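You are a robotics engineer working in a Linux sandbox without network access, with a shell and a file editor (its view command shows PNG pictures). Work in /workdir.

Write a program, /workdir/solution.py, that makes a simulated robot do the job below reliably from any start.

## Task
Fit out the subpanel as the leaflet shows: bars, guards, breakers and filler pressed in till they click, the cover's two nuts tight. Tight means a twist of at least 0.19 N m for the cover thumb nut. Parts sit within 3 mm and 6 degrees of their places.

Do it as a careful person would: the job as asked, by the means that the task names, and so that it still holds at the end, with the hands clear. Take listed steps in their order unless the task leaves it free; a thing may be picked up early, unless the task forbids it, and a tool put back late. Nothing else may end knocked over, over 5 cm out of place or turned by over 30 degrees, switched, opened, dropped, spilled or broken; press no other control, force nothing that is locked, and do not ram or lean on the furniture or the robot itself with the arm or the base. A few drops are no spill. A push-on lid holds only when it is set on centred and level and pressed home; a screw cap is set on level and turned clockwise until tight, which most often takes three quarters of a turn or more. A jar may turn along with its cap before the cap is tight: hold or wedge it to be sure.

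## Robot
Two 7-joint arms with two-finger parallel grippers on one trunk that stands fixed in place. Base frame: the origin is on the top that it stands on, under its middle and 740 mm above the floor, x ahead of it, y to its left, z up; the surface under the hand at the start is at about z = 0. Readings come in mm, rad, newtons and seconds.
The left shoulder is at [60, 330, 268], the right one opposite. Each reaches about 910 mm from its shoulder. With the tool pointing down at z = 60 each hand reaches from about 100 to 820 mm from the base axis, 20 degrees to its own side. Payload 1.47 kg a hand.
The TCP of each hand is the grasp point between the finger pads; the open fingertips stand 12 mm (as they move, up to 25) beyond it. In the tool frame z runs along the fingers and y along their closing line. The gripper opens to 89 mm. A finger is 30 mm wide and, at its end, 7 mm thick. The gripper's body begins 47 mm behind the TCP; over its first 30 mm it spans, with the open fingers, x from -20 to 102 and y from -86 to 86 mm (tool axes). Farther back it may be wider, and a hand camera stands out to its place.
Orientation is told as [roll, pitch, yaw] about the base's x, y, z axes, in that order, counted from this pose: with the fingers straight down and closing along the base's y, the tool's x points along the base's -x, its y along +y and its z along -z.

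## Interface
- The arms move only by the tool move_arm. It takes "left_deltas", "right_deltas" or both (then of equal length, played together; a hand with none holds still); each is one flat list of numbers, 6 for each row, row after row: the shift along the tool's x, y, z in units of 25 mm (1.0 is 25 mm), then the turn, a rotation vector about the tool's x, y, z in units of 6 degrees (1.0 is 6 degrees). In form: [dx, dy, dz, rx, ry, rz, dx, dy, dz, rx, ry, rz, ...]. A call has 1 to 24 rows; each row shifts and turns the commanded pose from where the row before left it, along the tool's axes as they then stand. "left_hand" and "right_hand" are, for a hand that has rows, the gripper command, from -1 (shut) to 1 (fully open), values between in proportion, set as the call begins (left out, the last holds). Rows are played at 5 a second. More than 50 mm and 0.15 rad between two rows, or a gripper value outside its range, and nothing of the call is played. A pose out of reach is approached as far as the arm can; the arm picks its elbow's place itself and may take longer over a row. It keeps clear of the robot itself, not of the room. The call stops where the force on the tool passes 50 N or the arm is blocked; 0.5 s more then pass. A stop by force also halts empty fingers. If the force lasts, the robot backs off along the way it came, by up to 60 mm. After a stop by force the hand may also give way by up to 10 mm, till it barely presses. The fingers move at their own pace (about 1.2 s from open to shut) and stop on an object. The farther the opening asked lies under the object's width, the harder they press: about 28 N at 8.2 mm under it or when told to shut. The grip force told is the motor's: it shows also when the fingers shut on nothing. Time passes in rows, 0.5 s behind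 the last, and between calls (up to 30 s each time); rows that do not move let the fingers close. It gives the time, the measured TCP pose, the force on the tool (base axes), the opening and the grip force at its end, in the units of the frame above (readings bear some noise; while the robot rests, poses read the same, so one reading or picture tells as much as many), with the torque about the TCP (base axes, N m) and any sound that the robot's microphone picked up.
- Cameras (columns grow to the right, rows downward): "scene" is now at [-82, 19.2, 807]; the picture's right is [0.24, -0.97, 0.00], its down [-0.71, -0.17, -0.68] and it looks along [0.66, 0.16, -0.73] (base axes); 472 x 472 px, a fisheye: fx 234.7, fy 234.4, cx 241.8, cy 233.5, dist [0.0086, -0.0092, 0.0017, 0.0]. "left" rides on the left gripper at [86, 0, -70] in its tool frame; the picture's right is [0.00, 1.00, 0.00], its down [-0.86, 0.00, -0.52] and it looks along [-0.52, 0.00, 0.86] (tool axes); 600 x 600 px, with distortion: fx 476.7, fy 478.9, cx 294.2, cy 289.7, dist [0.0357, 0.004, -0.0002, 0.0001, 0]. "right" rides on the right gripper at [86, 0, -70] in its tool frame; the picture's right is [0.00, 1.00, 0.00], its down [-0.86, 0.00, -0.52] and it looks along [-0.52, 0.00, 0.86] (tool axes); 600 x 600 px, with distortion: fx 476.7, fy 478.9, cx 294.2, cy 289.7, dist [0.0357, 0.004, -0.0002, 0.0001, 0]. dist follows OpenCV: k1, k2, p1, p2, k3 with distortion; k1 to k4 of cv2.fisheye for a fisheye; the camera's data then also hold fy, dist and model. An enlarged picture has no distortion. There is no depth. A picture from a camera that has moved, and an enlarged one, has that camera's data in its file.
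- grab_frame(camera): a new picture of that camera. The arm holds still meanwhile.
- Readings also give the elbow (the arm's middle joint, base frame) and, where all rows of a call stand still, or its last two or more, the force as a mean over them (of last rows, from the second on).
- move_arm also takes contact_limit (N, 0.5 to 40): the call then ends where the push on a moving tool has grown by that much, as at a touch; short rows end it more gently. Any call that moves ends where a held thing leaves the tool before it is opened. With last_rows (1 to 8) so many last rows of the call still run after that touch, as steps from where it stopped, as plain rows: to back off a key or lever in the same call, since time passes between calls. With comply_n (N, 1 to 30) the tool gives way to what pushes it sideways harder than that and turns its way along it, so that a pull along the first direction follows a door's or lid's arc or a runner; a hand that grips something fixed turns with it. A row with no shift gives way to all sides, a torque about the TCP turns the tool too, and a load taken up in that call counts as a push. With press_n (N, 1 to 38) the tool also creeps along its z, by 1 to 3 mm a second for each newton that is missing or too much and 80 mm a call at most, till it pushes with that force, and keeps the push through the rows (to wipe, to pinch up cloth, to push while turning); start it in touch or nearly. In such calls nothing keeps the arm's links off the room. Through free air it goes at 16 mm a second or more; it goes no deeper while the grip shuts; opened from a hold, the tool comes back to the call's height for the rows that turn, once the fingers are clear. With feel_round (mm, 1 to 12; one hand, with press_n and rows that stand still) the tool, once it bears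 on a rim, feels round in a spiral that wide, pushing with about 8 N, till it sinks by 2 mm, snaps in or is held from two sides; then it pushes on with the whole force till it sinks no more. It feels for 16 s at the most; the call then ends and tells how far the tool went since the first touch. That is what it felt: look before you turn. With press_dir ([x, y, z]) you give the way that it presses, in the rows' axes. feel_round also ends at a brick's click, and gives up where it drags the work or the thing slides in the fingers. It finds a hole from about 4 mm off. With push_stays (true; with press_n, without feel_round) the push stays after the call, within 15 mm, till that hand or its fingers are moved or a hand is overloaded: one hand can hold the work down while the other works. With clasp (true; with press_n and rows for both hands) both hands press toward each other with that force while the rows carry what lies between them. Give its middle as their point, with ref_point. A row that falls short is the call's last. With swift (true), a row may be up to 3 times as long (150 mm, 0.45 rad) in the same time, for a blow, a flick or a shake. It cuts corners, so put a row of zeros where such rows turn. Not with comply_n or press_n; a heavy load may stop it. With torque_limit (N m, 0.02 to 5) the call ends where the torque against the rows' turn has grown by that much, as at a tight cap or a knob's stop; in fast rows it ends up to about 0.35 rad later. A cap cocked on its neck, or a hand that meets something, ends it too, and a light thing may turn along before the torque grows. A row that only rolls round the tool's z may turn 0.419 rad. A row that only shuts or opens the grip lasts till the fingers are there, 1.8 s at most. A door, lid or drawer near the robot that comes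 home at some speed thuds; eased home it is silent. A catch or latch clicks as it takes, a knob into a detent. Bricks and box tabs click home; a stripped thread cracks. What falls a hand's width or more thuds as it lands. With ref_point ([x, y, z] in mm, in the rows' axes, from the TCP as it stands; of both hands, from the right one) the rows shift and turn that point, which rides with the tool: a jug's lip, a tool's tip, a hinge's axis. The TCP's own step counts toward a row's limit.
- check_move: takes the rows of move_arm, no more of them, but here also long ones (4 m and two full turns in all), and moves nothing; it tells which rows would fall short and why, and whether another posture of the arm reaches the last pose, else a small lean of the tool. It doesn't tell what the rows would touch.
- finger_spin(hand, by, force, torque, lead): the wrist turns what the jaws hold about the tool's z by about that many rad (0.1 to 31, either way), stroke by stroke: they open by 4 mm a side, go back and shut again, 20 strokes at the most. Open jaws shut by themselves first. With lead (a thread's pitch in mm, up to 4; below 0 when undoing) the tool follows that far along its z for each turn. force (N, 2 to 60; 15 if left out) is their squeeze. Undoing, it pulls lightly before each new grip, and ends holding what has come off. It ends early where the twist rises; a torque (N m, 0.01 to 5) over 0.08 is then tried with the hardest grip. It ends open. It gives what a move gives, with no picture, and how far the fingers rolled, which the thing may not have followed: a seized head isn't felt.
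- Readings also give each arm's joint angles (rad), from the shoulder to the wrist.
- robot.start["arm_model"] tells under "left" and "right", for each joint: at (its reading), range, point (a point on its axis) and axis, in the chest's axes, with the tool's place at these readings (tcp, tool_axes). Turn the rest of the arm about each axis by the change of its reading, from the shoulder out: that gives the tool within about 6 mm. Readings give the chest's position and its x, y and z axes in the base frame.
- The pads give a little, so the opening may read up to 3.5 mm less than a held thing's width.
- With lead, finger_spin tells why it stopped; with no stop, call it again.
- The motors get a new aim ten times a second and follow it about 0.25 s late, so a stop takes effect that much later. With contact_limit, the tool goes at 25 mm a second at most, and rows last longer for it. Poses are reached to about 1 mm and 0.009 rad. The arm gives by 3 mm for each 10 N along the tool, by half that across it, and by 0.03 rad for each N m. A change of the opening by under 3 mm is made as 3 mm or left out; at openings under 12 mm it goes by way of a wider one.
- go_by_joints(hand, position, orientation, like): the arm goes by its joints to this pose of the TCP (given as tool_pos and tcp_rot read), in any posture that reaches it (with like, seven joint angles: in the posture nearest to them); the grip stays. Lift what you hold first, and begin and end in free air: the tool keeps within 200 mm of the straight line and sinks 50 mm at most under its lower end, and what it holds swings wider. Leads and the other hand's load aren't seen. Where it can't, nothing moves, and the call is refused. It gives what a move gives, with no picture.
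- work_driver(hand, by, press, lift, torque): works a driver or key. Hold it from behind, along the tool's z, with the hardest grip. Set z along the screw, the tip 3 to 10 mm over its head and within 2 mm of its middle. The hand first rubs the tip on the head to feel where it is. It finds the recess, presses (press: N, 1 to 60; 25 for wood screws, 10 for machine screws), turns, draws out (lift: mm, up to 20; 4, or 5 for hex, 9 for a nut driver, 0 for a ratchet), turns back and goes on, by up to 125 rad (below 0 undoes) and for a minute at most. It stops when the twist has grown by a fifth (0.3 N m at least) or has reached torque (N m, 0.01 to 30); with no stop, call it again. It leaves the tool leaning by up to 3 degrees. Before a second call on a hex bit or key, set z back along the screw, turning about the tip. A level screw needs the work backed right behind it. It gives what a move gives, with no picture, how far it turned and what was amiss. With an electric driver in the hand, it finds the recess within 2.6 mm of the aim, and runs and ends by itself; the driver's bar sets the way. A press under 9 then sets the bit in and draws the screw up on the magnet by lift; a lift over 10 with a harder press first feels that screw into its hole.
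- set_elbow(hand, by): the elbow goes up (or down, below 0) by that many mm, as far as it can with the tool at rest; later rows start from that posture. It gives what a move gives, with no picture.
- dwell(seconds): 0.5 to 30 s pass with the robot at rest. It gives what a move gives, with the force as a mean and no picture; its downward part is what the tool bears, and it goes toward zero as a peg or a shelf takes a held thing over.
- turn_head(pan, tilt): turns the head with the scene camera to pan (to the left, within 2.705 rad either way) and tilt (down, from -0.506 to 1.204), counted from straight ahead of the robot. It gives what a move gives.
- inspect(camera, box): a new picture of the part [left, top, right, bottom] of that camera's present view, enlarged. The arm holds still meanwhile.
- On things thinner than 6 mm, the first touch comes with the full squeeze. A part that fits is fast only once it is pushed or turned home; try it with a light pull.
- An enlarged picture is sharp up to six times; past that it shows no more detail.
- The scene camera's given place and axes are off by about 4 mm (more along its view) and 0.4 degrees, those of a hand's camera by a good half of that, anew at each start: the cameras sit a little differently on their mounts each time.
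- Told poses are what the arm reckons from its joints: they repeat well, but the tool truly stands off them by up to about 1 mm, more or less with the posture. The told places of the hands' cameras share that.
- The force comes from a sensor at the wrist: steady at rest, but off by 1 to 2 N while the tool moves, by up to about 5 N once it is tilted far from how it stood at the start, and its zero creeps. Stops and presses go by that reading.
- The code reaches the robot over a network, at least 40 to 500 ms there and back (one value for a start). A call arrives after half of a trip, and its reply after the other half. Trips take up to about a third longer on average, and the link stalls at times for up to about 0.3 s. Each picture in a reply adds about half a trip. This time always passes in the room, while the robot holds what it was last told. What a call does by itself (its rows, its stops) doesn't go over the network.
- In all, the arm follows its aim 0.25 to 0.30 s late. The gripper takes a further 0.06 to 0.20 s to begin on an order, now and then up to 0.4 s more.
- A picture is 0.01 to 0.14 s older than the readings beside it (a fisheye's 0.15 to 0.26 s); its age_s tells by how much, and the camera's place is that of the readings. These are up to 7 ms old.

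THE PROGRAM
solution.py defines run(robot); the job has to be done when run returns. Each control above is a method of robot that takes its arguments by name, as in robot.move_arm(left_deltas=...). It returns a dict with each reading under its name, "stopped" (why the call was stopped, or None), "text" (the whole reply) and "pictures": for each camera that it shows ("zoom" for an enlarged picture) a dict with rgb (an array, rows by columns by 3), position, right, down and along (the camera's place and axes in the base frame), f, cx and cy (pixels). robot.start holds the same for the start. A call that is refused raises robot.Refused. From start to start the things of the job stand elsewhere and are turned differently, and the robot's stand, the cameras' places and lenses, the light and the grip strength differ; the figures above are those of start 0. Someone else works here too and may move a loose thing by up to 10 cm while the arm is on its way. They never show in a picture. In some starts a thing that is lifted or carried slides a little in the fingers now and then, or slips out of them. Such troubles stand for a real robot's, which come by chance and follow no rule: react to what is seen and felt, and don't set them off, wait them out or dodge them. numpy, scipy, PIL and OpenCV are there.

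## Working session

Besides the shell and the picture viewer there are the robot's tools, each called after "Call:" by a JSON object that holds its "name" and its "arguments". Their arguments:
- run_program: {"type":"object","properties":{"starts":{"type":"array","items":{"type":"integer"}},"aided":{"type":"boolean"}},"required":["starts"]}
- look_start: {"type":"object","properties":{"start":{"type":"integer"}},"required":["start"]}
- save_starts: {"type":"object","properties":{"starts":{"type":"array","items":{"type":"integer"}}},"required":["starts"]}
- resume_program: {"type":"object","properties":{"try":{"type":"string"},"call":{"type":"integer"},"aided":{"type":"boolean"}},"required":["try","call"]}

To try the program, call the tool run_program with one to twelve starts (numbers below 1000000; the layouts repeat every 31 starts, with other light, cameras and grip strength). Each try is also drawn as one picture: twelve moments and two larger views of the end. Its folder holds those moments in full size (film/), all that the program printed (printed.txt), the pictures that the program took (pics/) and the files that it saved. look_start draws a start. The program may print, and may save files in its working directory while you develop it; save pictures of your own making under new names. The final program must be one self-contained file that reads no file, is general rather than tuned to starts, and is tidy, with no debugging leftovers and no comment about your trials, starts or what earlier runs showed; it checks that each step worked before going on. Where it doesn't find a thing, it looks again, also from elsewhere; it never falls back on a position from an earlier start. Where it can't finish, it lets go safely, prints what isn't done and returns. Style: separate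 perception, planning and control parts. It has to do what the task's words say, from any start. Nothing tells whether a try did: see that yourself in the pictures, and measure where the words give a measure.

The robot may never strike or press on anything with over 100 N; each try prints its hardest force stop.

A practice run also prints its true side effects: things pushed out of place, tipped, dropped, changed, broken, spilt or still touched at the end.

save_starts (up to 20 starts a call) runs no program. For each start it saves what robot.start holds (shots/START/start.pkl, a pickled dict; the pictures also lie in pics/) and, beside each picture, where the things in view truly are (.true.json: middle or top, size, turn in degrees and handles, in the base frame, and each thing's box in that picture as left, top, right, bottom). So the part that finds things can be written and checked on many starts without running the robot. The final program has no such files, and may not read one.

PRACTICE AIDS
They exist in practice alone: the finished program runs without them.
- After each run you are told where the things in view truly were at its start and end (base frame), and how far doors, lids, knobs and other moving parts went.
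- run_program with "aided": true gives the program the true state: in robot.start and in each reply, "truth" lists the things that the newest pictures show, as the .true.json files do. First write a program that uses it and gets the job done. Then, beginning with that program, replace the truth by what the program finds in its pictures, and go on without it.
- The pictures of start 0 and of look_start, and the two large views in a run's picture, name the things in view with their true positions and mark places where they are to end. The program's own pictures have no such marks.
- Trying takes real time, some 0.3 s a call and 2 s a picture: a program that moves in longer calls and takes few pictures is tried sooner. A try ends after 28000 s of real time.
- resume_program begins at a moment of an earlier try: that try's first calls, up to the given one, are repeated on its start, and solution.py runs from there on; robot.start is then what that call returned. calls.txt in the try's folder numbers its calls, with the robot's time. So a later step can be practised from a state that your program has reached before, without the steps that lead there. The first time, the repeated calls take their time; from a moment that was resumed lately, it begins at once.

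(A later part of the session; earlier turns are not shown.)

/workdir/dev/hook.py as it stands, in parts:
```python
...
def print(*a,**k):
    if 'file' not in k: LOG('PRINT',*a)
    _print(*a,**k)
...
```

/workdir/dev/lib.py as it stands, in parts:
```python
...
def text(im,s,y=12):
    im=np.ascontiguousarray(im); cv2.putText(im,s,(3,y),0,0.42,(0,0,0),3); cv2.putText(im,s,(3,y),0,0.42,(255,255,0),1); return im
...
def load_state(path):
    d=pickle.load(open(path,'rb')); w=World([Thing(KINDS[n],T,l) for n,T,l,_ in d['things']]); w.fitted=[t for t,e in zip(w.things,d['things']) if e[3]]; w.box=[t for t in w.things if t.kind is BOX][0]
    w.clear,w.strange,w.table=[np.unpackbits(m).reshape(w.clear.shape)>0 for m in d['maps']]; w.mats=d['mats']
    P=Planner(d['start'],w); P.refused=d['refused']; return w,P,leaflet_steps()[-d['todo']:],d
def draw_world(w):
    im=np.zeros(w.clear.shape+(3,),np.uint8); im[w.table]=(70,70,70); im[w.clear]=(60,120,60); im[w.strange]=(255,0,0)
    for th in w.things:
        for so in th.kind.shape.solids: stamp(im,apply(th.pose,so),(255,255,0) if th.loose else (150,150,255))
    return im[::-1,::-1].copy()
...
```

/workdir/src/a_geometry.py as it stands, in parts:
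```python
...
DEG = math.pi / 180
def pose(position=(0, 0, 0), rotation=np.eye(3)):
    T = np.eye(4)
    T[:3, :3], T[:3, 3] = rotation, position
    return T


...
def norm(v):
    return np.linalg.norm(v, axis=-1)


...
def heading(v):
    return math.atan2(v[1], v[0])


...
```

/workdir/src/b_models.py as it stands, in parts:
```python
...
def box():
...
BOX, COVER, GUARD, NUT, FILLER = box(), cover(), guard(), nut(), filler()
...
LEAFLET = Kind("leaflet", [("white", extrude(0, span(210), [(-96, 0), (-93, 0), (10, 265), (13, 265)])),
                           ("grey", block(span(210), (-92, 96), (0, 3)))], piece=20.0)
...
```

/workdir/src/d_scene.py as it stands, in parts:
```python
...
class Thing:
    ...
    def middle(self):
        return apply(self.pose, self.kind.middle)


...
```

Call:
{"name": "run_program", "arguments": {"starts": [13,14,15,16,17,18,19,20,21,22,23,24], "aided": true}}

```text
start 13: the program ran to its end; ended at 171 s after 56 calls; force stops 0; side effects: none; picture: runs/025_start13/film.png
truly, at the start (base frame, mm): subpanel cover middle [340.0, -249.0, 11.0], turned 157.0 degrees; neutral bar middle [175.0, 291.0, 7.0], turned 127.0 degrees; ground bar middle [460.0, 544.0, 7.0], turned -68.0 degrees; lug guard middle [449.0, 443.0, 10.0], turned -20.0 degrees; main breaker middle [547.0, 483.0, 25.0], turned -122.0 degrees; blue-handled breaker middle [444.0, 327.0, 12.0], turned -145.0 degrees; red-handled breaker middle [286.0, 501.0, 12.0], turned 180.0 degrees; red-handled breaker middle [54.0, 147.0, 12.0], turned 146.0 degrees; blue-handled breaker middle [463.0, 214.0, 37.0], turned -33.0 degrees; ground fault breaker middle [318.0, 373.0, 12.0], turned -152.0 degrees; cover thumb nut middle [472.0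, 40.0, 7.0], turned -65.0 degrees; subpanel leaflet middle [634.0, 80.0, 133.0], turned -90.0 degrees
truly, at the end (base frame, mm): subpanel cover middle [340.0, -249.0, 11.0], turned 157.0 degrees; neutral bar middle [175.0, 291.0, 7.0], turned 127.0 degrees; ground bar middle [460.0, 544.0, 7.0], turned -68.0 degrees; lug guard middle [449.0, 443.0, 10.0], turned -20.0 degrees; main breaker middle [547.0, 483.0, 25.0], turned -122.0 degrees; blue-handled breaker middle [444.0, 327.0, 12.0], turned -145.0 degrees; red-handled breaker middle [286.0, 501.0, 12.0], turned 180.0 degrees; red-handled breaker middle [54.0, 147.0, 12.0], turned 146.0 degrees; blue-handled breaker middle [463.0, 214.0, 37.0], turned -33.0 degrees; ground fault breaker middle [318.0, 373.0, 12.0], turned -152.0 degrees; cover thumb nut middle [472.0, 40.0, 7.0], turned -65.0 degrees; subpanel leaflet middle [634.0, 80.0, 133.0], turned -90.0 degrees; water manifold middle [277.0, -790.0, 42.0], turned -90.0 degrees
CHECK 14 []
left 14 calls 56 clock 165.3 real 732

start 14: the program ran to its end; ended at 219 s after 68 calls; force stops 0; side effects: none; picture: runs/025_start14/film.png
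truly, at the start (base frame, mm): subpanel cover middle [333.0, -169.0, 11.0], turned -30.0 degrees; neutral bar middle [203.0, 639.0, 7.0], turned -11.0 degrees; ground bar middle [542.0, 482.0, 7.0], turned 135.0 degrees; lug guard middle [430.0, 420.0, 10.0], turned -139.0 degrees; lug guard middle [382.0, 453.0, 10.0], turned 106.0 degrees; main breaker middle [460.0, 631.0, 25.0], turned 179.0 degrees; blue-handled breaker middle [432.0, 332.0, 12.0], turned -75.0 degrees; red-handled breaker middle [287.0, 504.0, 12.0], turned 125.0 degrees; red-handled breaker middle [221.0, 395.0, 12.0], turned -177.0 degrees; blue-handled breaker middle [361.0, 615.0, 12.0], turned -174.0 degrees; ground fault breaker middle [58.0, 611.0, 12.0], turned -64.0 degrees; filler plate middle [318.0, 407.0, 9.0], turned -68.0 degrees; cover thumb nut middle [68.0, 484.0, 7.0], turned 174.0 degrees; subpanel leaflet middle [634.0, 180.0, 133.0], turned -90.0 degrees
truly, at the end (base frame, mm): subpanel cover middle [333.0, -169.0, 11.0], turned -30.0 degrees; neutral bar middle [203.0, 639.0, 7.0], turned -11.0 degrees; ground bar middle [542.0, 482.0, 7.0], turned 135.0 degrees; lug guard middle [430.0, 420.0, 10.0], turned -139.0 degrees; lug guard middle [382.0, 453.0, 10.0], turned 106.0 degrees; main breaker middle [460.0, 631.0, 25.0], turned 179.0 degrees; blue-handled breaker middle [432.0, 332.0, 12.0], turned -75.0 degrees; red-handled breaker middle [287.0, 504.0, 12.0], turned 125.0 degrees; red-handled breaker middle [221.0, 395.0, 12.0], turned -177.0 degrees; blue-handled breaker middle [361.0, 615.0, 12.0], turned -174.0 degrees; ground fault breaker middle [58.0, 611.0, 12.0], turned -64.0 degrees; filler plate middle [318.0, 407.0, 9.0], turned -68.0 degrees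; cover thumb nut middle [68.0, 484.0, 7.0], turned 174.0 degrees; water manifold middle [278.0, -690.0, 42.0], turned -90.0 degrees
CHECK 13 ['MISS neutral bar [203. 639.   7.]']
left 14 calls 68 clock 219.1 real 982

start 15: the program ran to its end; ended at 150 s after 51 calls; force stops 0; side effects: none; picture: runs/025_start15/film.png
truly, at the start (base frame, mm): subpanel cover middle [286.0, 122.0, 11.0], turned 21.0 degrees; neutral bar middle [10.0, 507.0, 7.0], turned -142.0 degrees; ground bar middle [122.0, 444.0, 7.0], turned -27.0 degrees; lug guard middle [262.0, 708.0, 10.0], turned 84.0 degrees; lug guard middle [224.0, 816.0, 10.0], turned -131.0 degrees; main breaker middle [369.0, 694.0, 25.0], turned -106.0 degrees; blue-handled breaker middle [254.0, 607.0, 12.0], turned 120.0 degrees; red-handled breaker middle [491.0, 896.0, 12.0], turned 47.0 degrees; red-handled breaker middle [350.0, 842.0, 12.0], turned 5.0 degrees; blue-handled breaker middle [411.0, 543.0, 12.0], turned -179.0 degrees; ground fault breaker middle [2.0, 673.0, 12.0], turned -107.0 degrees; filler plate middle [90.0, 784.0, 9.0], turned 138.0 degrees; cover thumb nut middle [158.0, 702.0, 7.0], turned 9.0 degrees; cover thumb nut middle [327.0, 584.0, 7.0], turned -26.0 degrees; blue pex pipe middle [330.0, -110.0, 53.0], turned -90.0 degrees; red pex pipe middle [330.0, -160.0, 53.0], turned -90.0 degrees
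truly, at the end (base frame, mm): subpanel cover middle [286.0, 122.0, 11.0], turned 21.0 degrees; neutral bar middle [10.0, 507.0, 7.0], turned -142.0 degrees; ground bar middle [122.0, 444.0, 7.0], turned -27.0 degrees; lug guard middle [262.0, 708.0, 10.0], turned 84.0 degrees; lug guard middle [224.0, 816.0, 10.0], turned -131.0 degrees; main breaker middle [369.0, 694.0, 25.0], turned -106.0 degrees; blue-handled breaker middle [254.0, 607.0, 12.0], turned 120.0 degrees; red-handled breaker middle [491.0, 896.0, 12.0], turned 47.0 degrees; red-handled breaker middle [350.0, 842.0, 12.0], turned 5.0 degrees; blue-handled breaker middle [411.0, 543.0, 12.0], turned -179.0 degrees; ground fault breaker middle [2.0, 673.0, 12.0], turned -107.0 degrees; filler plate middle [90.0, 784.0, 9.0], turned 138.0 degrees; cover thumb nut middle [158.0, 702.0, 7.0], turned 9.0 degrees; cover thumb nut middle [327.0, 584.0, 7.0], turned -26.0 degrees
CHECK 14 []
left 14 calls 51 clock 148.7 real 658

start 16: the program ran to its end; ended at 171 s after 57 calls; force stops 0; side effects: none; picture: runs/025_start16/film.png
truly, at the start (base frame, mm): subpanel cover middle [282.0, -274.0, 11.0], turned -165.0 degrees; neutral bar middle [310.0, 392.0, 7.0], turned 90.0 degrees; ground bar middle [147.0, 209.0, 7.0], turned 142.0 degrees; lug guard middle [136.0, 70.0, 10.0], turned 91.0 degrees; lug guard middle [521.0, 371.0, 10.0], turned 166.0 degrees; main breaker middle [398.0, 378.0, 25.0], turned 31.0 degrees; blue-handled breaker middle [438.0, 264.0, 12.0], turned 154.0 degrees; red-handled breaker middle [576.0, 493.0, 12.0], turned 75.0 degrees; red-handled breaker middle [292.0, 255.0, 12.0], turned 25.0 degrees; blue-handled breaker middle [367.0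, 528.0, 12.0], turned 12.0 degrees; cover thumb nut middle [478.0, 150.0, 7.0], turned -173.0 degrees; cover thumb nut middle [365.0, 216.0, 7.0], turned -124.0 degrees; subpanel leaflet middle [618.0, 114.0, 133.0], turned -92.0 degrees
truly, at the end (base frame, mm): subpanel cover middle [282.0, -274.0, 11.0], turned -165.0 degrees; neutral bar middle [310.0, 392.0, 7.0], turned 90.0 degrees; ground bar middle [147.0, 209.0, 7.0], turned 142.0 degrees; lug guard middle [136.0, 70.0, 10.0], turned 91.0 degrees; lug guard middle [521.0, 371.0, 10.0], turned 166.0 degrees; main breaker middle [398.0, 378.0, 25.0], turned 31.0 degrees; blue-handled breaker middle [438.0, 264.0, 12.0], turned 154.0 degrees; red-handled breaker middle [576.0, 493.0, 12.0], turned 75.0 degrees; red-handled breaker middle [292.0, 255.0, 12.0], turned 25.0 degrees; blue-handled breaker middle [367.0, 528.0, 12.0], turned 12.0 degrees; filler plate middle [267.0, 525.0, 9.0], turned -176.0 degrees; cover thumb nut middle [478.0, 150.0, 7.0], turned -173.0 degrees; cover thumb nut middle [365.0, 216.0, 7.0], turned -124.0 degrees; water manifold middle [277.0, -790.0, 42.0], turned -90.0 degrees
CHECK 14 []
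left 14 calls 57 clock 169.8 real 773

start 17: the program ran to its end; ended at 214 s after 72 calls; force stops 0; side effects: none; picture: runs/025_start17/film.png
truly, at the start (base frame, mm): subpanel cover middle [311.0, -474.0, 11.0], turned -14.0 degrees; neutral bar middle [456.0, 164.0, 7.0], turned -107.0 degrees; ground bar middle [341.0, 202.0, 7.0], turned -168.0 degrees; lug guard middle [624.0, 197.0, 10.0], turned 5.0 degrees; lug guard middle [187.0, 221.0, 10.0], turned -113.0 degrees; main breaker middle [478.0, 42.0, 25.0], turned -168.0 degrees; blue-handled breaker middle [137.0, -110.0, 12.0], turned 143.0 degrees; red-handled breaker middle [248.0, 383.0, 12.0], turned 90.0 degrees; red-handled breaker middle [456.0, 346.0, 12.0], turned 84.0 degrees; blue-handled breaker middle [313.0, 98.0, 12.0], turned 80.0 degrees; ground fault breaker middle [49.0, 194.0, 12.0], turned -92.0 degrees; filler plate middle [213.0, 154.0, 9.0], turned -32.0 degrees; cover thumb nut middle [471.0, -245.0, 7.0], turned -154.0 degrees; subpanel leaflet middle [634.0, -120.0, 133.0], turned -90.0 degrees; pipe block middle [350.0, -710.0, 13.0], turned -90.0 degrees
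truly, at the end (base frame, mm): subpanel cover middle [311.0, -474.0, 11.0], turned -14.0 degrees; neutral bar middle [456.0, 164.0, 7.0], turned -107.0 degrees; ground bar middle [341.0, 202.0, 7.0], turned -168.0 degrees; lug guard middle [624.0, 197.0, 10.0], turned 5.0 degrees; lug guard middle [187.0, 221.0, 10.0], turned -113.0 degrees; main breaker middle [478.0, 42.0, 25.0], turned -168.0 degrees; blue-handled breaker middle [137.0, -110.0, 12.0], turned 143.0 degrees; red-handled breaker middle [248.0, 383.0, 12.0], turned 90.0 degrees; red-handled breaker middle [456.0, 346.0, 12.0], turned 84.0 degrees; blue-handled breaker middle [313.0, 98.0, 12.0], turned 80.0 degrees; ground fault breaker middle [49.0, 194.0, 12.0], turned -92.0 degrees; filler plate middle [213.0, 154.0, 9.0], turned -32.0 degrees; cover thumb nut middle [471.0, -245.0, 7.0], turned -154.0 degrees; subpanel leaflet middle [634.0, -120.0, 133.0], turned -90.0 degrees; blue pex pipe middle [380.0, -660.0, 53.0], turned -90.0 degrees
CHECK 14 []
left 14 calls 72 clock 212.5 real 914

start 18: the program ran to its end; ended at 283 s after 90 calls; force stops 0; side effects: none; picture: runs/025_start18/film.png
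truly, at the start (base frame, mm): subpanel cover middle [298.0, -392.0, 11.0], turned -173.0 degrees; neutral bar middle [412.0, 183.0, 7.0], turned 120.0 degrees; ground bar middle [547.0, 245.0, 7.0], turned -135.0 degrees; lug guard middle [404.0, 304.0, 10.0], turned 24.0 degrees; lug guard middle [473.0, 69.0, 10.0], turned 66.0 degrees; main breaker middle [185.0, 268.0, 25.0], turned -164.0 degrees; blue-handled breaker middle [138.0, -30.0, 12.0], turned -41.0 degrees; red-handled breaker middle [299.0, 174.0, 12.0], turned -54.0 degrees; red-handled breaker middle [220.0, -12.0, 37.0], turned -179.0 degrees; blue-handled breaker middle [333.0, 401.0, 12.0], turned 128.0 degrees; ground fault breaker middle [471.0, -7.0, 12.0], turned 107.0 degrees; filler plate middle [218.0, 455.0, 9.0], turned 98.0 degrees; cover thumb nut middle [153.0, 106.0, 7.0], turned 176.0 degrees; cover thumb nut middle [534.0, 338.0, 7.0], turned -72.0 degrees; subpanel leaflet middle [628.0, -25.0, 133.0], turned -89.0 degrees
truly, at the end (base frame, mm): subpanel cover middle [298.0, -392.0, 11.0], turned -173.0 degrees; neutral bar middle [412.0, 183.0, 7.0], turned 120.0 degrees; ground bar middle [547.0, 245.0, 7.0], turned -135.0 degrees; lug guard middle [404.0, 304.0, 10.0], turned 24.0 degrees; lug guard middle [473.0, 69.0, 10.0], turned 66.0 degrees; main breaker middle [185.0, 268.0, 25.0], turned -164.0 degrees; blue-handled breaker middle [138.0, -30.0, 12.0], turned -41.0 degrees; red-handled breaker middle [299.0, 174.0, 12.0], turned -54.0 degrees; red-handled breaker middle [220.0, -12.0, 37.0], turned -179.0 degrees; blue-handled breaker middle [333.0, 401.0, 12.0], turned 128.0 degrees; ground fault breaker middle [471.0, -7.0, 12.0], turned 107.0 degrees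; cover thumb nut middle [153.0, 106.0, 7.0], turned 176.0 degrees; cover thumb nut middle [534.0, 338.0, 7.0], turned -72.0 degrees
CHECK 13 ['BAD subpanel cover as cover [ 4.83 -1.54  0.  ]', 'MISS blue-handled breaker [138. -30.  12.]']
left 14 calls 90 clock 282.7 real 1289

start 19: the program ran to its end; ended at 246 s after 84 calls; force stops 0; side effects: none; picture: runs/025_start19/film.png
truly, at the start (base frame, mm): subpanel cover middle [294.0, -475.0, 11.0], turned 86.0 degrees; neutral bar middle [413.0, 351.0, 7.0], turned -163.0 degrees; ground bar middle [361.0, 69.0, 7.0], turned -85.0 degrees; lug guard middle [211.0, 299.0, 10.0], turned 33.0 degrees; lug guard middle [201.0, -142.0, 10.0], turned 159.0 degrees; main breaker middle [366.0, 257.0, 25.0], turned -35.0 degrees; blue-handled breaker middle [191.0, 99.0, 12.0], turned -157.0 degrees; red-handled breaker middle [435.0, 142.0, 12.0], turned 20.0 degrees; red-handled breaker middle [435.0, 38.0, 12.0], turned -102.0 degrees; blue-handled breaker middle [545.0, 173.0, 12.0], turned -163.0 degrees; ground fault breaker middle [121.0, 208.0, 12.0], turned -133.0 degrees; filler plate middle [278.0, 317.0, 9.0], turned -9.0 degrees; cover thumb nut middle [289.0, 105.0, 7.0], turned -114.0 degrees; cover thumb nut middle [545.0, 282.0, 7.0], turned 64.0 degrees; subpanel leaflet middle [618.0, -96.0, 133.0], turned -89.0 degrees
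truly, at the end (base frame, mm): subpanel cover middle [294.0, -475.0, 11.0], turned 86.0 degrees; neutral bar middle [413.0, 351.0, 7.0], turned -163.0 degrees; ground bar middle [361.0, 69.0, 7.0], turned -85.0 degrees; lug guard middle [211.0, 299.0, 10.0], turned 33.0 degrees; lug guard middle [201.0, -142.0, 10.0], turned 159.0 degrees; main breaker middle [366.0, 257.0, 25.0], turned -35.0 degrees; blue-handled breaker middle [191.0, 99.0, 12.0], turned -157.0 degrees; red-handled breaker middle [435.0, 142.0, 12.0], turned 20.0 degrees; red-handled breaker middle [435.0, 38.0, 12.0], turned -102.0 degrees; blue-handled breaker middle [545.0, 173.0, 12.0], turned -163.0 degrees; ground fault breaker middle [121.0, 208.0, 12.0], turned -133.0 degrees; filler plate middle [278.0, 317.0, 9.0], turned -9.0 degrees; cover thumb nut middle [289.0, 105.0, 7.0], turned -114.0 degrees; cover thumb nut middle [545.0, 282.0, 7.0], turned 64.0 degrees; subpanel leaflet middle [618.0, -96.0, 133.0], turned -89.0 degrees
CHECK 14 []
left 14 calls 84 clock 245.1 real 1161

start 20: the program ran to its end; ended at 169 s after 54 calls; force stops 0; side effects: none; picture: runs/025_start20/film.png
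truly, at the start (base frame, mm): subpanel cover middle [322.0, -62.0, 11.0], turned -28.0 degrees; neutral bar middle [338.0, 540.0, 7.0], turned -65.0 degrees; ground bar middle [188.0, 336.0, 7.0], turned 91.0 degrees; lug guard middle [401.0, 557.0, 10.0], turned -112.0 degrees; main breaker middle [474.0, 483.0, 25.0], turned -59.0 degrees; blue-handled breaker middle [316.0, 751.0, 12.0], turned 49.0 degrees; red-handled breaker middle [217.0, 481.0, 12.0], turned -60.0 degrees; red-handled breaker middle [343.0, 448.0, 37.0], turned -76.0 degrees; blue-handled breaker middle [29.0, 656.0, 12.0], turned 37.0 degrees; ground fault breaker middle [415.0, 752.0, 12.0], turned -128.0 degrees; filler plate middle [515.0, 624.0, 9.0], turned 81.0 degrees; cover thumb nut middle [224.0, 578.0, 7.0], turned -110.0 degrees; cover thumb nut middle [469.0, 279.0, 7.0], turned -143.0 degrees; blue pex pipe middle [380.0, -260.0, 53.0], turned -90.0 degrees
truly, at the end (base frame, mm): subpanel cover middle [322.0, -62.0, 11.0], turned -28.0 degrees; neutral bar middle [338.0, 540.0, 7.0], turned -65.0 degrees; lug guard middle [401.0, 557.0, 10.0], turned -112.0 degrees; main breaker middle [474.0, 483.0, 25.0], turned -59.0 degrees; blue-handled breaker middle [316.0, 751.0, 12.0], turned 49.0 degrees; red-handled breaker middle [217.0, 481.0, 12.0], turned -60.0 degrees; red-handled breaker middle [343.0, 448.0, 37.0], turned -76.0 degrees; blue-handled breaker middle [29.0, 656.0, 12.0], turned 37.0 degrees; ground fault breaker middle [415.0, 752.0, 12.0], turned -128.0 degrees; filler plate middle [515.0, 624.0, 9.0], turned 81.0 degrees; cover thumb nut middle [224.0, 578.0, 7.0], turned -110.0 degrees; subpanel leaflet middle [634.0, 280.0, 133.0], turned -90.0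 degrees
CHECK 14 []
left 14 calls 54 clock 157.1 real 725

start 21: the program ran to its end; ended at 191 s after 70 calls; force stops 0; side effects: none; picture: runs/025_start21/film.png
truly, at the start (base frame, mm): subpanel cover middle [277.0, -417.0, 11.0], turned -168.0 degrees; neutral bar middle [278.0, 188.0, 7.0], turned 59.0 degrees; ground bar middle [481.0, -14.0, 7.0], turned 61.0 degrees; lug guard middle [389.0, 194.0, 10.0], turned -3.0 degrees; lug guard middle [445.0, 194.0, 10.0], turned -108.0 degrees; main breaker middle [413.0, 317.0, 25.0], turned -77.0 degrees; blue-handled breaker middle [301.0, 315.0, 12.0], turned -98.0 degrees; red-handled breaker middle [646.0, 256.0, 12.0], turned -94.0 degrees; red-handled breaker middle [464.0, -149.0, 12.0], turned -117.0 degrees; blue-handled breaker middle [171.0, 175.0, 12.0], turned 40.0 degrees; ground fault breaker middle [388.0, 85.0, 12.0], turned -71.0 degrees; filler plate middle [607.0, 158.0, 9.0], turned -138.0 degrees; subpanel leaflet middle [634.0, -120.0, 133.0], turned -90.0 degrees
truly, at the end (base frame, mm): subpanel cover middle [277.0, -417.0, 11.0], turned -168.0 degrees; neutral bar middle [278.0, 188.0, 7.0], turned 59.0 degrees; ground bar middle [481.0, -14.0, 7.0], turned 61.0 degrees; lug guard middle [389.0, 194.0, 10.0], turned -3.0 degrees; lug guard middle [445.0, 194.0, 10.0], turned -108.0 degrees; main breaker middle [413.0, 317.0, 25.0], turned -77.0 degrees; blue-handled breaker middle [301.0, 315.0, 12.0], turned -98.0 degrees; red-handled breaker middle [646.0, 256.0, 12.0], turned -94.0 degrees; red-handled breaker middle [464.0, -149.0, 12.0], turned -117.0 degrees; blue-handled breaker middle [171.0, 175.0, 12.0], turned 40.0 degrees;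 ground fault breaker middle [388.0, 85.0, 12.0], turned -71.0 degrees; filler plate middle [607.0, 158.0, 9.0], turned -138.0 degrees; cover thumb nut middle [169.0, -259.0, 7.0], turned -128.0 degrees
CHECK 14 []
left 14 calls 70 clock 189.9 real 854

start 22: the program ran to its end; ended at 141 s after 50 calls; force stops 0; side effects: none; picture: runs/025_start22/film.png
truly, at the start (base frame, mm): subpanel cover middle [313.0, -430.0, 11.0], turned 8.0 degrees; neutral bar middle [68.0, 152.0, 7.0], turned -22.0 degrees; ground bar middle [259.0, 79.0, 7.0], turned 85.0 degrees; lug guard middle [392.0, 198.0, 10.0], turned -69.0 degrees; lug guard middle [169.0, 249.0, 10.0], turned -8.0 degrees; main breaker middle [620.0, 205.0, 25.0], turned -14.0 degrees; blue-handled breaker middle [303.0, 360.0, 12.0], turned 122.0 degrees; red-handled breaker middle [401.0, 308.0, 12.0], turned -159.0 degrees; red-handled breaker middle [295.0, 228.0, 12.0], turned 172.0 degrees; blue-handled breaker middle [410.0, 88.0, 12.0], turned -164.0 degrees; ground fault breaker middle [166.0, 13.0, 12.0], turned 146.0 degrees; filler plate middle [505.0, 194.0, 9.0], turned -115.0 degrees; subpanel leaflet middle [620.0, -157.0, 133.0], turned -89.0 degrees
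truly, at the end (base frame, mm): subpanel cover middle [313.0, -430.0, 11.0], turned 8.0 degrees; neutral bar middle [68.0, 152.0, 7.0], turned -22.0 degrees; ground bar middle [259.0, 79.0, 7.0], turned 85.0 degrees; lug guard middle [392.0, 198.0, 10.0], turned -69.0 degrees; lug guard middle [169.0, 249.0, 10.0], turned -8.0 degrees; main breaker middle [620.0, 205.0, 25.0], turned -14.0 degrees; blue-handled breaker middle [303.0, 360.0, 12.0], turned 122.0 degrees; red-handled breaker middle [401.0, 308.0, 12.0], turned -159.0 degrees; red-handled breaker middle [295.0, 228.0, 12.0], turned 172.0 degrees; blue-handled breaker middle [410.0, 88.0, 12.0], turned -164.0 degrees; ground fault breaker middle [166.0, 13.0, 12.0], turned 146.0 degrees; filler plate middle [505.0, 194.0, 9.0], turned -115.0 degrees; cover thumb nut middle [194.0, -150.0, 7.0], turned 86.0 degrees; air fill valve middle [238.0, -750.0, 21.0], turned -90.0 degrees; valve dust cap middle [238.0, -680.0, 8.0], turned -90.0 degrees; pipe stopper middle [320.0, -760.0, 26.0], turned -90.0 degrees
CHECK 14 []
left 14 calls 50 clock 140.4 real 633

start 23: the program ran to its end; ended at 193 s after 63 calls; force stops 0; side effects: none; picture: runs/025_start23/film.png
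truly, at the start (base frame, mm): subpanel cover middle [320.0, 57.0, 11.0], turned -6.0 degrees; neutral bar middle [144.0, 600.0, 7.0], turned 17.0 degrees; ground bar middle [260.0, 569.0, 7.0], turned -115.0 degrees; lug guard middle [437.0, 524.0, 10.0], turned 37.0 degrees; lug guard middle [155.0, 741.0, 10.0], turned 90.0 degrees; main breaker middle [535.0, 654.0, 37.0], turned -82.0 degrees; blue-handled breaker middle [415.0, 619.0, 12.0], turned -169.0 degrees; red-handled breaker middle [470.0, 829.0, 12.0], turned -45.0 degrees; red-handled breaker middle [87.0, 472.0, 12.0], turned 89.0 degrees; blue-handled breaker middle [53.0, 764.0, 12.0], turned 50.0 degrees; ground fault breaker middle [349.0, 723.0, 12.0], turned 8.0 degrees; filler plate middle [456.0, 749.0, 9.0], turned -101.0 degrees; cover thumb nut middle [323.0, 647.0, 7.0], turned 105.0 degrees; cover thumb nut middle [499.0, 512.0, 7.0], turned 151.0 degrees; blue pex pipe middle [380.0, -160.0, 53.0], turned -90.0 degrees; red pex pipe middle [380.0, -210.0, 53.0], turned -90.0 degrees
truly, at the end (base frame, mm): subpanel cover middle [320.0, 57.0, 11.0], turned -6.0 degrees; neutral bar middle [144.0, 600.0, 7.0], turned 17.0 degrees; ground bar middle [260.0, 569.0, 7.0], turned -115.0 degrees; lug guard middle [437.0, 524.0, 10.0], turned 37.0 degrees; lug guard middle [155.0, 741.0, 10.0], turned 90.0 degrees; main breaker middle [535.0, 654.0, 37.0], turned -82.0 degrees; blue-handled breaker middle [415.0, 619.0, 12.0], turned -169.0 degrees; red-handled breaker middle [470.0, 829.0, 12.0], turned -45.0 degrees; red-handled breaker middle [87.0, 472.0, 12.0], turned 89.0 degrees; blue-handled breaker middle [53.0, 764.0, 12.0], turned 50.0 degrees; ground fault breaker middle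 [349.0, 723.0, 12.0], turned 8.0 degrees; filler plate middle [456.0, 749.0, 9.0], turned -101.0 degrees; cover thumb nut middle [323.0, 647.0, 7.0], turned 105.0 degrees; cover thumb nut middle [499.0, 512.0, 7.0], turned 151.0 degrees
CHECK 14 []
left 14 calls 63 clock 191.5 real 899

start 24: the program ran to its end; ended at 172 s after 57 calls; force stops 0; side effects: none; picture: runs/025_start24/film.png
truly, at the start (base frame, mm): subpanel cover middle [335.0, -260.0, 11.0], turned -25.0 degrees; neutral bar middle [328.0, 478.0, 7.0], turned 124.0 degrees; ground bar middle [183.0, 31.0, 7.0], turned 25.0 degrees; lug guard middle [432.0, 232.0, 10.0], turned -104.0 degrees; main breaker middle [505.0, 363.0, 25.0], turned -50.0 degrees; blue-handled breaker middle [257.0, 269.0, 12.0], turned 36.0 degrees; red-handled breaker middle [394.0, 362.0, 12.0], turned -56.0 degrees; red-handled breaker middle [479.0, 158.0, 12.0], turned -81.0 degrees; blue-handled breaker middle [348.0, 255.0, 12.0], turned 178.0 degrees; ground fault breaker middle [459.0, 485.0, 12.0], turned 119.0 degrees; filler plate middle [114.0, 234.0, 9.0], turned 178.0 degrees; cover thumb nut middle [484.0, 256.0, 7.0], turned -134.0 degrees; subpanel leaflet middle [634.0, 80.0, 133.0], turned -90.0 degrees
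truly, at the end (base frame, mm): subpanel cover middle [335.0, -260.0, 11.0], turned -25.0 degrees; neutral bar middle [328.0, 478.0, 7.0], turned 124.0 degrees; ground bar middle [183.0, 31.0, 7.0], turned 25.0 degrees; lug guard middle [432.0, 232.0, 10.0], turned -104.0 degrees; main breaker middle [505.0, 363.0, 25.0], turned -50.0 degrees; blue-handled breaker middle [257.0, 269.0, 12.0], turned 36.0 degrees; red-handled breaker middle [394.0, 362.0, 12.0], turned -56.0 degrees; red-handled breaker middle [479.0, 158.0, 12.0], turned -81.0 degrees; blue-handled breaker middle [348.0, 255.0, 12.0], turned 178.0 degrees; ground fault breaker middle [459.0, 485.0, 12.0], turned 119.0 degrees; filler plate middle [114.0, 234.0, 9.0], turned 178.0 degrees; cover thumb nut middle [484.0, 256.0, 7.0], turned -134.0 degrees; water manifold middle [277.0, -790.0, 42.0], turned -90.0 degrees
CHECK 14 []
left 14 calls 57 clock 171.3 real 802
```

Call:
{"name": "run_program", "arguments": {"starts": [25,26,27,28,29,30,3], "aided": true}}

```text
start 25: the program ran to its end; ended at 207 s after 65 calls; force stops 0; side effects: none; picture: runs/026_start25/film.png
truly, at the start (base frame, mm): subpanel cover middle [244.0, 54.0, 11.0], turned 170.0 degrees; neutral bar middle [303.0, 619.0, 7.0], turned 91.0 degrees; ground bar middle [599.0, 750.0, 7.0], turned 57.0 degrees; lug guard middle [524.0, 642.0, 10.0], turned -44.0 degrees; lug guard middle [415.0, 736.0, 10.0], turned 178.0 degrees; main breaker middle [469.0, 541.0, 25.0], turned -172.0 degrees; blue-handled breaker middle [51.0, 644.0, 12.0], turned -12.0 degrees; red-handled breaker middle [324.0, 780.0, 12.0], turned 49.0 degrees; red-handled breaker middle [467.0, 309.0, 12.0], turned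 -159.0 degrees; blue-handled breaker middle [226.0, 622.0, 12.0], turned 55.0 degrees; ground fault breaker middle [384.0, 653.0, 12.0], turned 68.0 degrees; filler plate middle [150.0, 824.0, 9.0], turned 112.0 degrees; cover thumb nut middle [168.0, 473.0, 7.0], turned -145.0 degrees; cover thumb nut middle [201.0, 521.0, 7.0], turned -129.0 degrees; blue pex pipe middle [380.0, -160.0, 53.0], turned -90.0 degrees; red pex pipe middle [380.0, -210.0, 53.0], turned -90.0 degrees
truly, at the end (base frame, mm): subpanel cover middle [244.0, 54.0, 11.0], turned 170.0 degrees; neutral bar middle [303.0, 619.0, 7.0], turned 91.0 degrees; ground bar middle [599.0, 750.0, 7.0], turned 57.0 degrees; lug guard middle [524.0, 642.0, 10.0], turned -44.0 degrees; lug guard middle [415.0, 736.0, 10.0], turned 178.0 degrees; main breaker middle [469.0, 541.0, 25.0], turned -172.0 degrees; blue-handled breaker middle [51.0, 644.0, 12.0], turned -12.0 degrees; red-handled breaker middle [324.0, 780.0, 12.0], turned 49.0 degrees; red-handled breaker middle [467.0, 309.0, 12.0], turned -159.0 degrees; blue-handled breaker middle [226.0, 622.0, 12.0], turned 55.0 degrees; ground fault breaker middle [384.0, 653.0, 12.0], turned 68.0 degrees; filler plate middle [150.0, 824.0, 9.0], turned 112.0 degrees; cover thumb nut middle [168.0, 473.0, 7.0], turned -145.0 degrees; cover thumb nut middle [201.0, 521.0, 7.0], turned -129.0 degrees
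CHECK 14 []
left 14 calls 65 clock 194.6 real 1007

start 26: the program ran to its end; ended at 172 s after 56 calls; force stops 0; side effects: none; picture: runs/026_start26/film.png
truly, at the start (base frame, mm): subpanel cover middle [264.0, -76.0, 11.0], turned -160.0 degrees; ground bar middle [478.0, 289.0, 7.0], turned 135.0 degrees; lug guard middle [342.0, 551.0, 10.0], turned -170.0 degrees; main breaker middle [466.0, 419.0, 25.0], turned -128.0 degrees; blue-handled breaker middle [469.0, 523.0, 12.0], turned -104.0 degrees; red-handled breaker middle [257.0, 656.0, 12.0], turned 125.0 degrees; red-handled breaker middle [357.0, 646.0, 12.0], turned 117.0 degrees; blue-handled breaker middle [493.0, 674.0, 12.0], turned -10.0 degrees; ground fault breaker middle [588.0, 576.0, 12.0], turned 136.0 degrees; subpanel leaflet middle [634.0, 280.0, 133.0], turned -90.0 degrees; blue pex pipe middle [380.0, -260.0, 53.0], turned -90.0 degrees
truly, at the end (base frame, mm): subpanel cover middle [264.0, -76.0, 11.0], turned -160.0 degrees; neutral bar middle [137.0, 432.0, 7.0], turned 179.0 degrees; ground bar middle [478.0, 289.0, 7.0], turned 135.0 degrees; lug guard middle [342.0, 551.0, 10.0], turned -170.0 degrees; main breaker middle [466.0, 419.0, 25.0], turned -128.0 degrees; blue-handled breaker middle [469.0, 523.0, 12.0], turned -104.0 degrees; red-handled breaker middle [257.0, 656.0, 12.0], turned 125.0 degrees; red-handled breaker middle [357.0, 646.0, 12.0], turned 117.0 degrees; blue-handled breaker middle [493.0, 674.0, 12.0], turned -10.0 degrees; ground fault breaker middle [588.0, 576.0, 12.0], turned 136.0 degrees; filler plate middle [106.0, 521.0, 9.0], turned -153.0 degrees
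CHECK 14 []
left 14 calls 56 clock 167.4 real 865

start 27: the program ran to its end; ended at 163 s after 53 calls; force stops 0; side effects: none; picture: runs/026_start27/film.png
truly, at the start (base frame, mm): subpanel cover middle [250.0, -85.0, 11.0], turned -18.0 degrees; neutral bar middle [280.0, 593.0, 8.0], turned -97.0 degrees; ground bar middle [161.0, 542.0, 7.0], turned -28.0 degrees; lug guard middle [466.0, 373.0, 10.0], turned 120.0 degrees; lug guard middle [343.0, 551.0, 10.0], turned 11.0 degrees; main breaker middle [547.0, 503.0, 25.0], turned 36.0 degrees; blue-handled breaker middle [512.0, 617.0, 12.0], turned 171.0 degrees; red-handled breaker middle [342.0, 758.0, 12.0], turned -59.0 degrees; red-handled breaker middle [219.0, 446.0, 12.0], turned 71.0 degrees; blue-handled breaker middle [513.0, 723.0, 12.0], turned 71.0 degrees; ground fault breaker middle [130.0, 229.0, 12.0], turned -51.0 degrees; filler plate middle [81.0, 600.0, 9.0], turned -23.0 degrees; cover thumb nut middle [226.0, 720.0, 7.0], turned -29.0 degrees; subpanel leaflet middle [611.0, 185.0, 133.0], turned -88.0 degrees; blue pex pipe middle [380.0, -260.0, 53.0], turned -90.0 degrees
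truly, at the end (base frame, mm): subpanel cover middle [250.0, -85.0, 11.0], turned -18.0 degrees; neutral bar middle [280.0, 593.0, 8.0], turned -97.0 degrees; ground bar middle [161.0, 542.0, 7.0], turned -28.0 degrees; lug guard middle [466.0, 373.0, 10.0], turned 120.0 degrees; lug guard middle [343.0, 551.0, 10.0], turned 11.0 degrees; main breaker middle [547.0, 503.0, 25.0], turned 36.0 degrees; blue-handled breaker middle [512.0, 617.0, 12.0], turned 171.0 degrees; red-handled breaker middle [342.0, 758.0, 12.0], turned -59.0 degrees; red-handled breaker middle [219.0, 446.0, 12.0], turned 71.0 degrees; blue-handled breaker middle [513.0, 723.0, 12.0], turned 71.0 degrees; ground fault breaker middle [130.0, 229.0, 12.0], turned -51.0 degrees; filler plate middle [81.0, 600.0, 9.0], turned -23.0 degrees; cover thumb nut middle [226.0, 720.0, 7.0], turned -29.0 degrees; subpanel leaflet middle [611.0, 185.0, 133.0], turned -88.0 degrees
CHECK 14 []
left 14 calls 53 clock 156.8 real 820

start 28: the program ran to its end; ended at 154 s after 51 calls; force stops 0; side effects: none; picture: runs/026_start28/film.png
truly, at the start (base frame, mm): subpanel cover middle [319.0, -443.0, 11.0], turned 174.0 degrees; neutral bar middle [51.0, 182.0, 7.0], turned -73.0 degrees; ground bar middle [192.0, 32.0, 7.0], turned 175.0 degrees; lug guard middle [272.0, 54.0, 10.0], turned 82.0 degrees; lug guard middle [413.0, 297.0, 10.0], turned 96.0 degrees; main breaker middle [500.0, 342.0, 25.0], turned 59.0 degrees; blue-handled breaker middle [353.0, 96.0, 12.0], turned 73.0 degrees; red-handled breaker middle [486.0, 82.0, 12.0], turned 72.0 degrees; red-handled breaker middle [201.0, 209.0, 12.0], turned 32.0 degrees; blue-handled breaker middle [411.0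, 215.0, 12.0], turned 16.0 degrees; ground fault breaker middle [485.0, -73.0, 37.0], turned -4.0 degrees; filler plate middle [213.0, 128.0, 9.0], turned 60.0 degrees; cover thumb nut middle [303.0, 220.0, 7.0], turned -41.0 degrees; cover thumb nut middle [511.0, 171.0, 7.0], turned -61.0 degrees; subpanel leaflet middle [634.0, -120.0, 133.0], turned -90.0 degrees
truly, at the end (base frame, mm): subpanel cover middle [319.0, -443.0, 11.0], turned 174.0 degrees; neutral bar middle [51.0, 182.0, 7.0], turned -73.0 degrees; ground bar middle [192.0, 32.0, 7.0], turned 175.0 degrees; lug guard middle [272.0, 54.0, 10.0], turned 82.0 degrees; lug guard middle [413.0, 297.0, 10.0], turned 96.0 degrees; main breaker middle [500.0, 342.0, 25.0], turned 59.0 degrees; blue-handled breaker middle [353.0, 96.0, 12.0], turned 73.0 degrees; red-handled breaker middle [486.0, 82.0, 12.0], turned 72.0 degrees; red-handled breaker middle [201.0, 209.0, 12.0], turned 32.0 degrees; blue-handled breaker middle [411.0, 215.0, 12.0], turned 16.0 degrees; ground fault breaker middle [485.0, -73.0, 37.0], turned -4.0 degrees; filler plate middle [213.0, 128.0, 9.0], turned 60.0 degrees; cover thumb nut middle [303.0, 220.0, 7.0], turned -41.0 degrees; cover thumb nut middle [511.0, 171.0, 7.0], turned -61.0 degrees; subpanel leaflet middle [634.0, -120.0, 133.0], turned -90.0 degrees; air fill valve middle [238.0, -750.0, 21.0], turned -90.0 degrees
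CHECK 14 []
left 14 calls 51 clock 152.5 real 753

start 29: the program ran to its end; ended at 292 s after 99 calls; force stops 0; side effects: none; picture: runs/026_start29/film.png
truly, at the start (base frame, mm): subpanel cover middle [374.0, -483.0, 11.0], turned -172.0 degrees; neutral bar middle [300.0, 196.0, 7.0], turned -91.0 degrees; ground bar middle [425.0, 304.0, 7.0], turned -93.0 degrees; lug guard middle [148.0, 198.0, 10.0], turned 89.0 degrees; lug guard middle [517.0, 240.0, 10.0], turned 11.0 degrees; main breaker middle [450.0, 57.0, 25.0], turned 77.0 degrees; blue-handled breaker middle [597.0, 192.0, 12.0], turned -90.0 degrees; red-handled breaker middle [283.0, 378.0, 12.0], turned 89.0 degrees; red-handled breaker middle [476.0, -247.0, 12.0], turned -15.0 degrees; blue-handled breaker middle [217.0, 61.0, 12.0], turned -84.0 degrees; ground fault breaker middle [398.0, 182.0, 12.0], turned 160.0 degrees; filler plate middle [60.0, 216.0, 9.0], turned 164.0 degrees; cover thumb nut middle [169.0, -191.0, 7.0], turned -5.0 degrees; subpanel leaflet middle [634.0, -120.0, 133.0], turned -90.0 degrees
truly, at the end (base frame, mm): subpanel cover middle [374.0, -483.0, 11.0], turned -172.0 degrees; neutral bar middle [300.0, 196.0, 7.0], turned -91.0 degrees; ground bar middle [425.0, 304.0, 7.0], turned -93.0 degrees; lug guard middle [148.0, 198.0, 10.0], turned 89.0 degrees; lug guard middle [517.0, 240.0, 10.0], turned 11.0 degrees; main breaker middle [450.0, 57.0, 25.0], turned 77.0 degrees; blue-handled breaker middle [597.0, 192.0, 12.0], turned -90.0 degrees; red-handled breaker middle [283.0, 378.0, 12.0], turned 89.0 degrees; red-handled breaker middle [476.0, -247.0, 12.0], turned -15.0 degrees; blue-handled breaker middle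 [217.0, 61.0, 12.0], turned -84.0 degrees; ground fault breaker middle [398.0, 182.0, 12.0], turned 160.0 degrees; filler plate middle [60.0, 216.0, 9.0], turned 164.0 degrees; cover thumb nut middle [169.0, -191.0, 7.0], turned -5.0 degrees; blue pex pipe middle [380.0, -660.0, 53.0], turned -90.0 degrees; air fill valve middle [238.0, -750.0, 21.0], turned -90.0 degrees; pipe block middle [350.0, -710.0, 13.0], turned -90.0 degrees
CHECK 13 ['MISS cover thumb nut [ 169. -191.    7.]']
left 14 calls 99 clock 291.5 real 1405

start 30: the program ran to its end; ended at 172 s after 62 calls; force stops 0; side effects: none; picture: runs/026_start30/film.png
truly, at the start (base frame, mm): subpanel cover middle [294.0, -270.0, 11.0], turned 175.0 degrees; ground bar middle [493.0, -76.0, 7.0], turned 52.0 degrees; lug guard middle [143.0, -70.0, 10.0], turned -41.0 degrees; lug guard middle [354.0, 370.0, 10.0], turned 5.0 degrees; main breaker middle [290.0, 462.0, 25.0], turned -19.0 degrees; blue-handled breaker middle [431.0, 310.0, 12.0], turned 75.0 degrees; red-handled breaker middle [169.0, 217.0, 12.0], turned -142.0 degrees; red-handled breaker middle [255.0, 337.0, 12.0], turned -97.0 degrees; blue-handled breaker middle [444.0, 201.0, 12.0], turned 12.0 degrees; ground fault breaker middle [473.0, 444.0, 12.0], turned 38.0 degrees; filler plate middle [648.0, 314.0, 9.0], turned 23.0 degrees; subpanel leaflet middle [634.0, 30.0, 133.0], turned -90.0 degrees
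truly, at the end (base frame, mm): subpanel cover middle [294.0, -270.0, 11.0], turned 175.0 degrees; lug guard middle [143.0, -70.0, 10.0], turned -41.0 degrees; lug guard middle [354.0, 370.0, 10.0], turned 5.0 degrees; main breaker middle [290.0, 462.0, 25.0], turned -19.0 degrees; blue-handled breaker middle [431.0, 310.0, 12.0], turned 75.0 degrees; red-handled breaker middle [169.0, 217.0, 12.0], turned -142.0 degrees; red-handled breaker middle [255.0, 337.0, 12.0], turned -97.0 degrees; blue-handled breaker middle [444.0, 201.0, 12.0], turned 12.0 degrees; ground fault breaker middle [473.0, 444.0, 12.0], turned 38.0 degrees; filler plate middle [648.0, 314.0, 9.0], turned 23.0 degrees; water manifold middle [278.0, -840.0, 42.0], turned -90.0 degrees
CHECK 14 []
left 14 calls 62 clock 171.6 real 829

start 3: the program ran to its end; ended at 171 s after 56 calls; force stops 0; side effects: none; picture: runs/026_start3/film.png
truly, at the start (base frame, mm): subpanel cover middle [287.0, -370.0, 11.0], turned -168.0 degrees; neutral bar middle [334.0, 186.0, 7.0], turned -69.0 degrees; ground bar middle [476.0, 26.0, 7.0], turned -124.0 degrees; lug guard middle [183.0, 19.0, 10.0], turned 153.0 degrees; lug guard middle [487.0, 386.0, 10.0], turned 178.0 degrees; main breaker middle [466.0, 164.0, 25.0], turned -29.0 degrees; blue-handled breaker middle [444.0, 282.0, 12.0], turned -156.0 degrees; red-handled breaker middle [308.0, 407.0, 12.0], turned 15.0 degrees; red-handled breaker middle [470.0, -89.0, 12.0], turned 97.0 degrees; blue-handled breaker middle [39.0, 200.0, 12.0], turned 161.0 degrees; ground fault breaker middle [627.0, 287.0, 12.0], turned 167.0 degrees; filler plate middle [144.0, 121.0, 9.0], turned 64.0 degrees; subpanel leaflet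 middle [634.0, -20.0, 133.0], turned -90.0 degrees
truly, at the end (base frame, mm): subpanel cover middle [287.0, -370.0, 11.0], turned -168.0 degrees; neutral bar middle [334.0, 186.0, 7.0], turned -69.0 degrees; ground bar middle [476.0, 26.0, 7.0], turned -124.0 degrees; lug guard middle [183.0, 19.0, 10.0], turned 153.0 degrees; lug guard middle [487.0, 386.0, 10.0], turned 178.0 degrees; main breaker middle [466.0, 164.0, 25.0], turned -29.0 degrees; blue-handled breaker middle [444.0, 282.0, 12.0], turned -156.0 degrees; red-handled breaker middle [308.0, 407.0, 12.0], turned 15.0 degrees; red-handled breaker middle [470.0, -89.0, 12.0], turned 97.0 degrees; blue-handled breaker middle [39.0, 200.0, 12.0], turned 161.0 degrees; ground fault breaker middle [627.0, 287.0, 12.0], turned 167.0 degrees; filler plate middle [144.0, 121.0, 9.0], turned 64.0 degrees; water manifold middle [277.0, -890.0, 42.0], turned -90.0 degrees; air fill valve middle [238.0, -650.0, 21.0], turned -90.0 degrees
CHECK 14 []
left 14 calls 56 clock 160.9 real 807
```

```bash
cd /workdir; export OMP_NUM_THREADS=1 OPENBLAS_NUM_THREADS=1; mkdir -p states; for i in $(seq 0 30); do f=$(ls runs/02[356]_start$i/s0.pkl | tail -1); cp $f states/L$i.pkl; done
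cat > /tmp/a.py <<'E'
import sys; sys.path.insert(0,'/workdir/dev')
from lib import *
ims=[]
for i in range(31):
    w,P,steps,_=load_state(f'states/L{i}.pkl'); out=[]
    for t in w.things:
        if t.loose and t.kind is not COVER:
            for nm,b,lim in (('L',(60,330),185),('R',(60,-330),185),('M',(0,0),175)):
                d=t.middle[:2]-b
                if norm(d)<lim: out.append('%s %s r%.0f@%.0f'%(t.kind.name.split()[0],nm,norm(d),heading(d)/DEG))
    lf=[t for t in w.things if t.kind is LEAFLET]
    print(i,'box',w.box.pose[:2,3].round(),'leaf',lf and lf[0].pose[:2,3].round(),'|',', '.join(out))
    im=draw_world(w); ims.append(text(cv2.resize(im[40:440,40:800],None,fx=.55,fy=.55,interpolation=cv2.INTER_AREA),str(i)))
ims.append(np.zeros_like(ims[0]))
for k in range(2): cv2.imwrite(f'/tmp/w{k}.png',np.vstack([np.hstack(ims[16*k+4*r:16*k+4*r+4]) for r in range(4)])[...,::-1])
E
python3 /tmp/a.py
```

```text
0 box [330. 460.] leaf [607. 442.] | 
1 box [330. 360.] leaf [622. 369.] | filler L r103@37, nut L r129@-15
2 box [328.  10.] leaf [630.  39.] | filler L r118@51
3 box [329. -40.] leaf [634. -30.] | nut L r140@-19, blue L r131@-99
4 box [280. 410.] leaf [582. 409.] | 
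5 box [329. 260.] leaf [634. 281.] | red L r124@73, guard L r141@8, ground L r88@10
6 box [280. 411.] leaf [574. 403.] | red L r161@68
7 box [329. -41.] leaf [632. -24.] | nut L r178@7, red L r143@-68, nut L r169@24
8 box [330.  60.] leaf [637.  91.] | ground L r173@-61, neutral L r120@-23, red L r145@62
9 box [329. 361.] leaf [629. 379.] | nut L r183@97, nut L r126@-21
10 box [330. 360.] leaf [635. 375.] | red L r157@77, ground L r106@8
11 box [330. 260.] leaf [630. 292.] | blue L r182@75, nut L r128@-12
12 box [330. 259.] leaf [634. 278.] | filler L r141@49
13 box [331.  58.] leaf [636.  78.] | filler L r176@56, neutral L r122@-18, red L r184@-91, red M r156@69
14 box [330. 160.] leaf [637. 180.] | red L r173@22, nut L r155@87
15 box [279. 409.] leaf [585. 430.] | neutral L r184@106, ground L r129@62
16 box [332.  60.] leaf [620. 118.] | ground L r149@-54, guard M r154@27
17 box [ 330. -139.] leaf [ 636. -118.] | ground L r135@-95, guard L r166@-40
18 box [330. -39.] leaf [630. -35.] | main L r140@-26
19 box [ 330. -140.] leaf [617. -83.] | ground L r136@-63, guard L r153@-11
20 box [330. 261.] leaf [638. 281.] | ground L r129@2
21 box [ 329. -141.] leaf [ 634. -118.] | nut R r130@33
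22 box [ 330. -140.] leaf [ 622. -170.] | guard L r134@-36, ground M r167@5, neutral L r177@-87, neutral M r168@66
23 box [330. 360.] leaf [636. 380.] | red L r145@79
24 box [330.  60.] leaf [637.  82.] | guard L r160@10, nut L r108@48, filler L r112@-61
25 box [329. 360.] leaf [638. 377.] | nut L r179@53
26 box [331. 260.] leaf [634. 283.] | nut L r140@-15, neutral L r129@53
27 box [328. 260.] leaf [612. 186.] | ground L r121@-57, nut L r175@-34
28 box [ 330. -140.] leaf [ 638. -124.] | neutral L r151@-94
29 box [ 329. -141.] leaf [ 632. -122.] | guard L r159@-56, filler L r114@-90
30 box [330.  10.] leaf [637.  44.] | red L r158@-46, neutral L r141@50, guard M r159@-26
```

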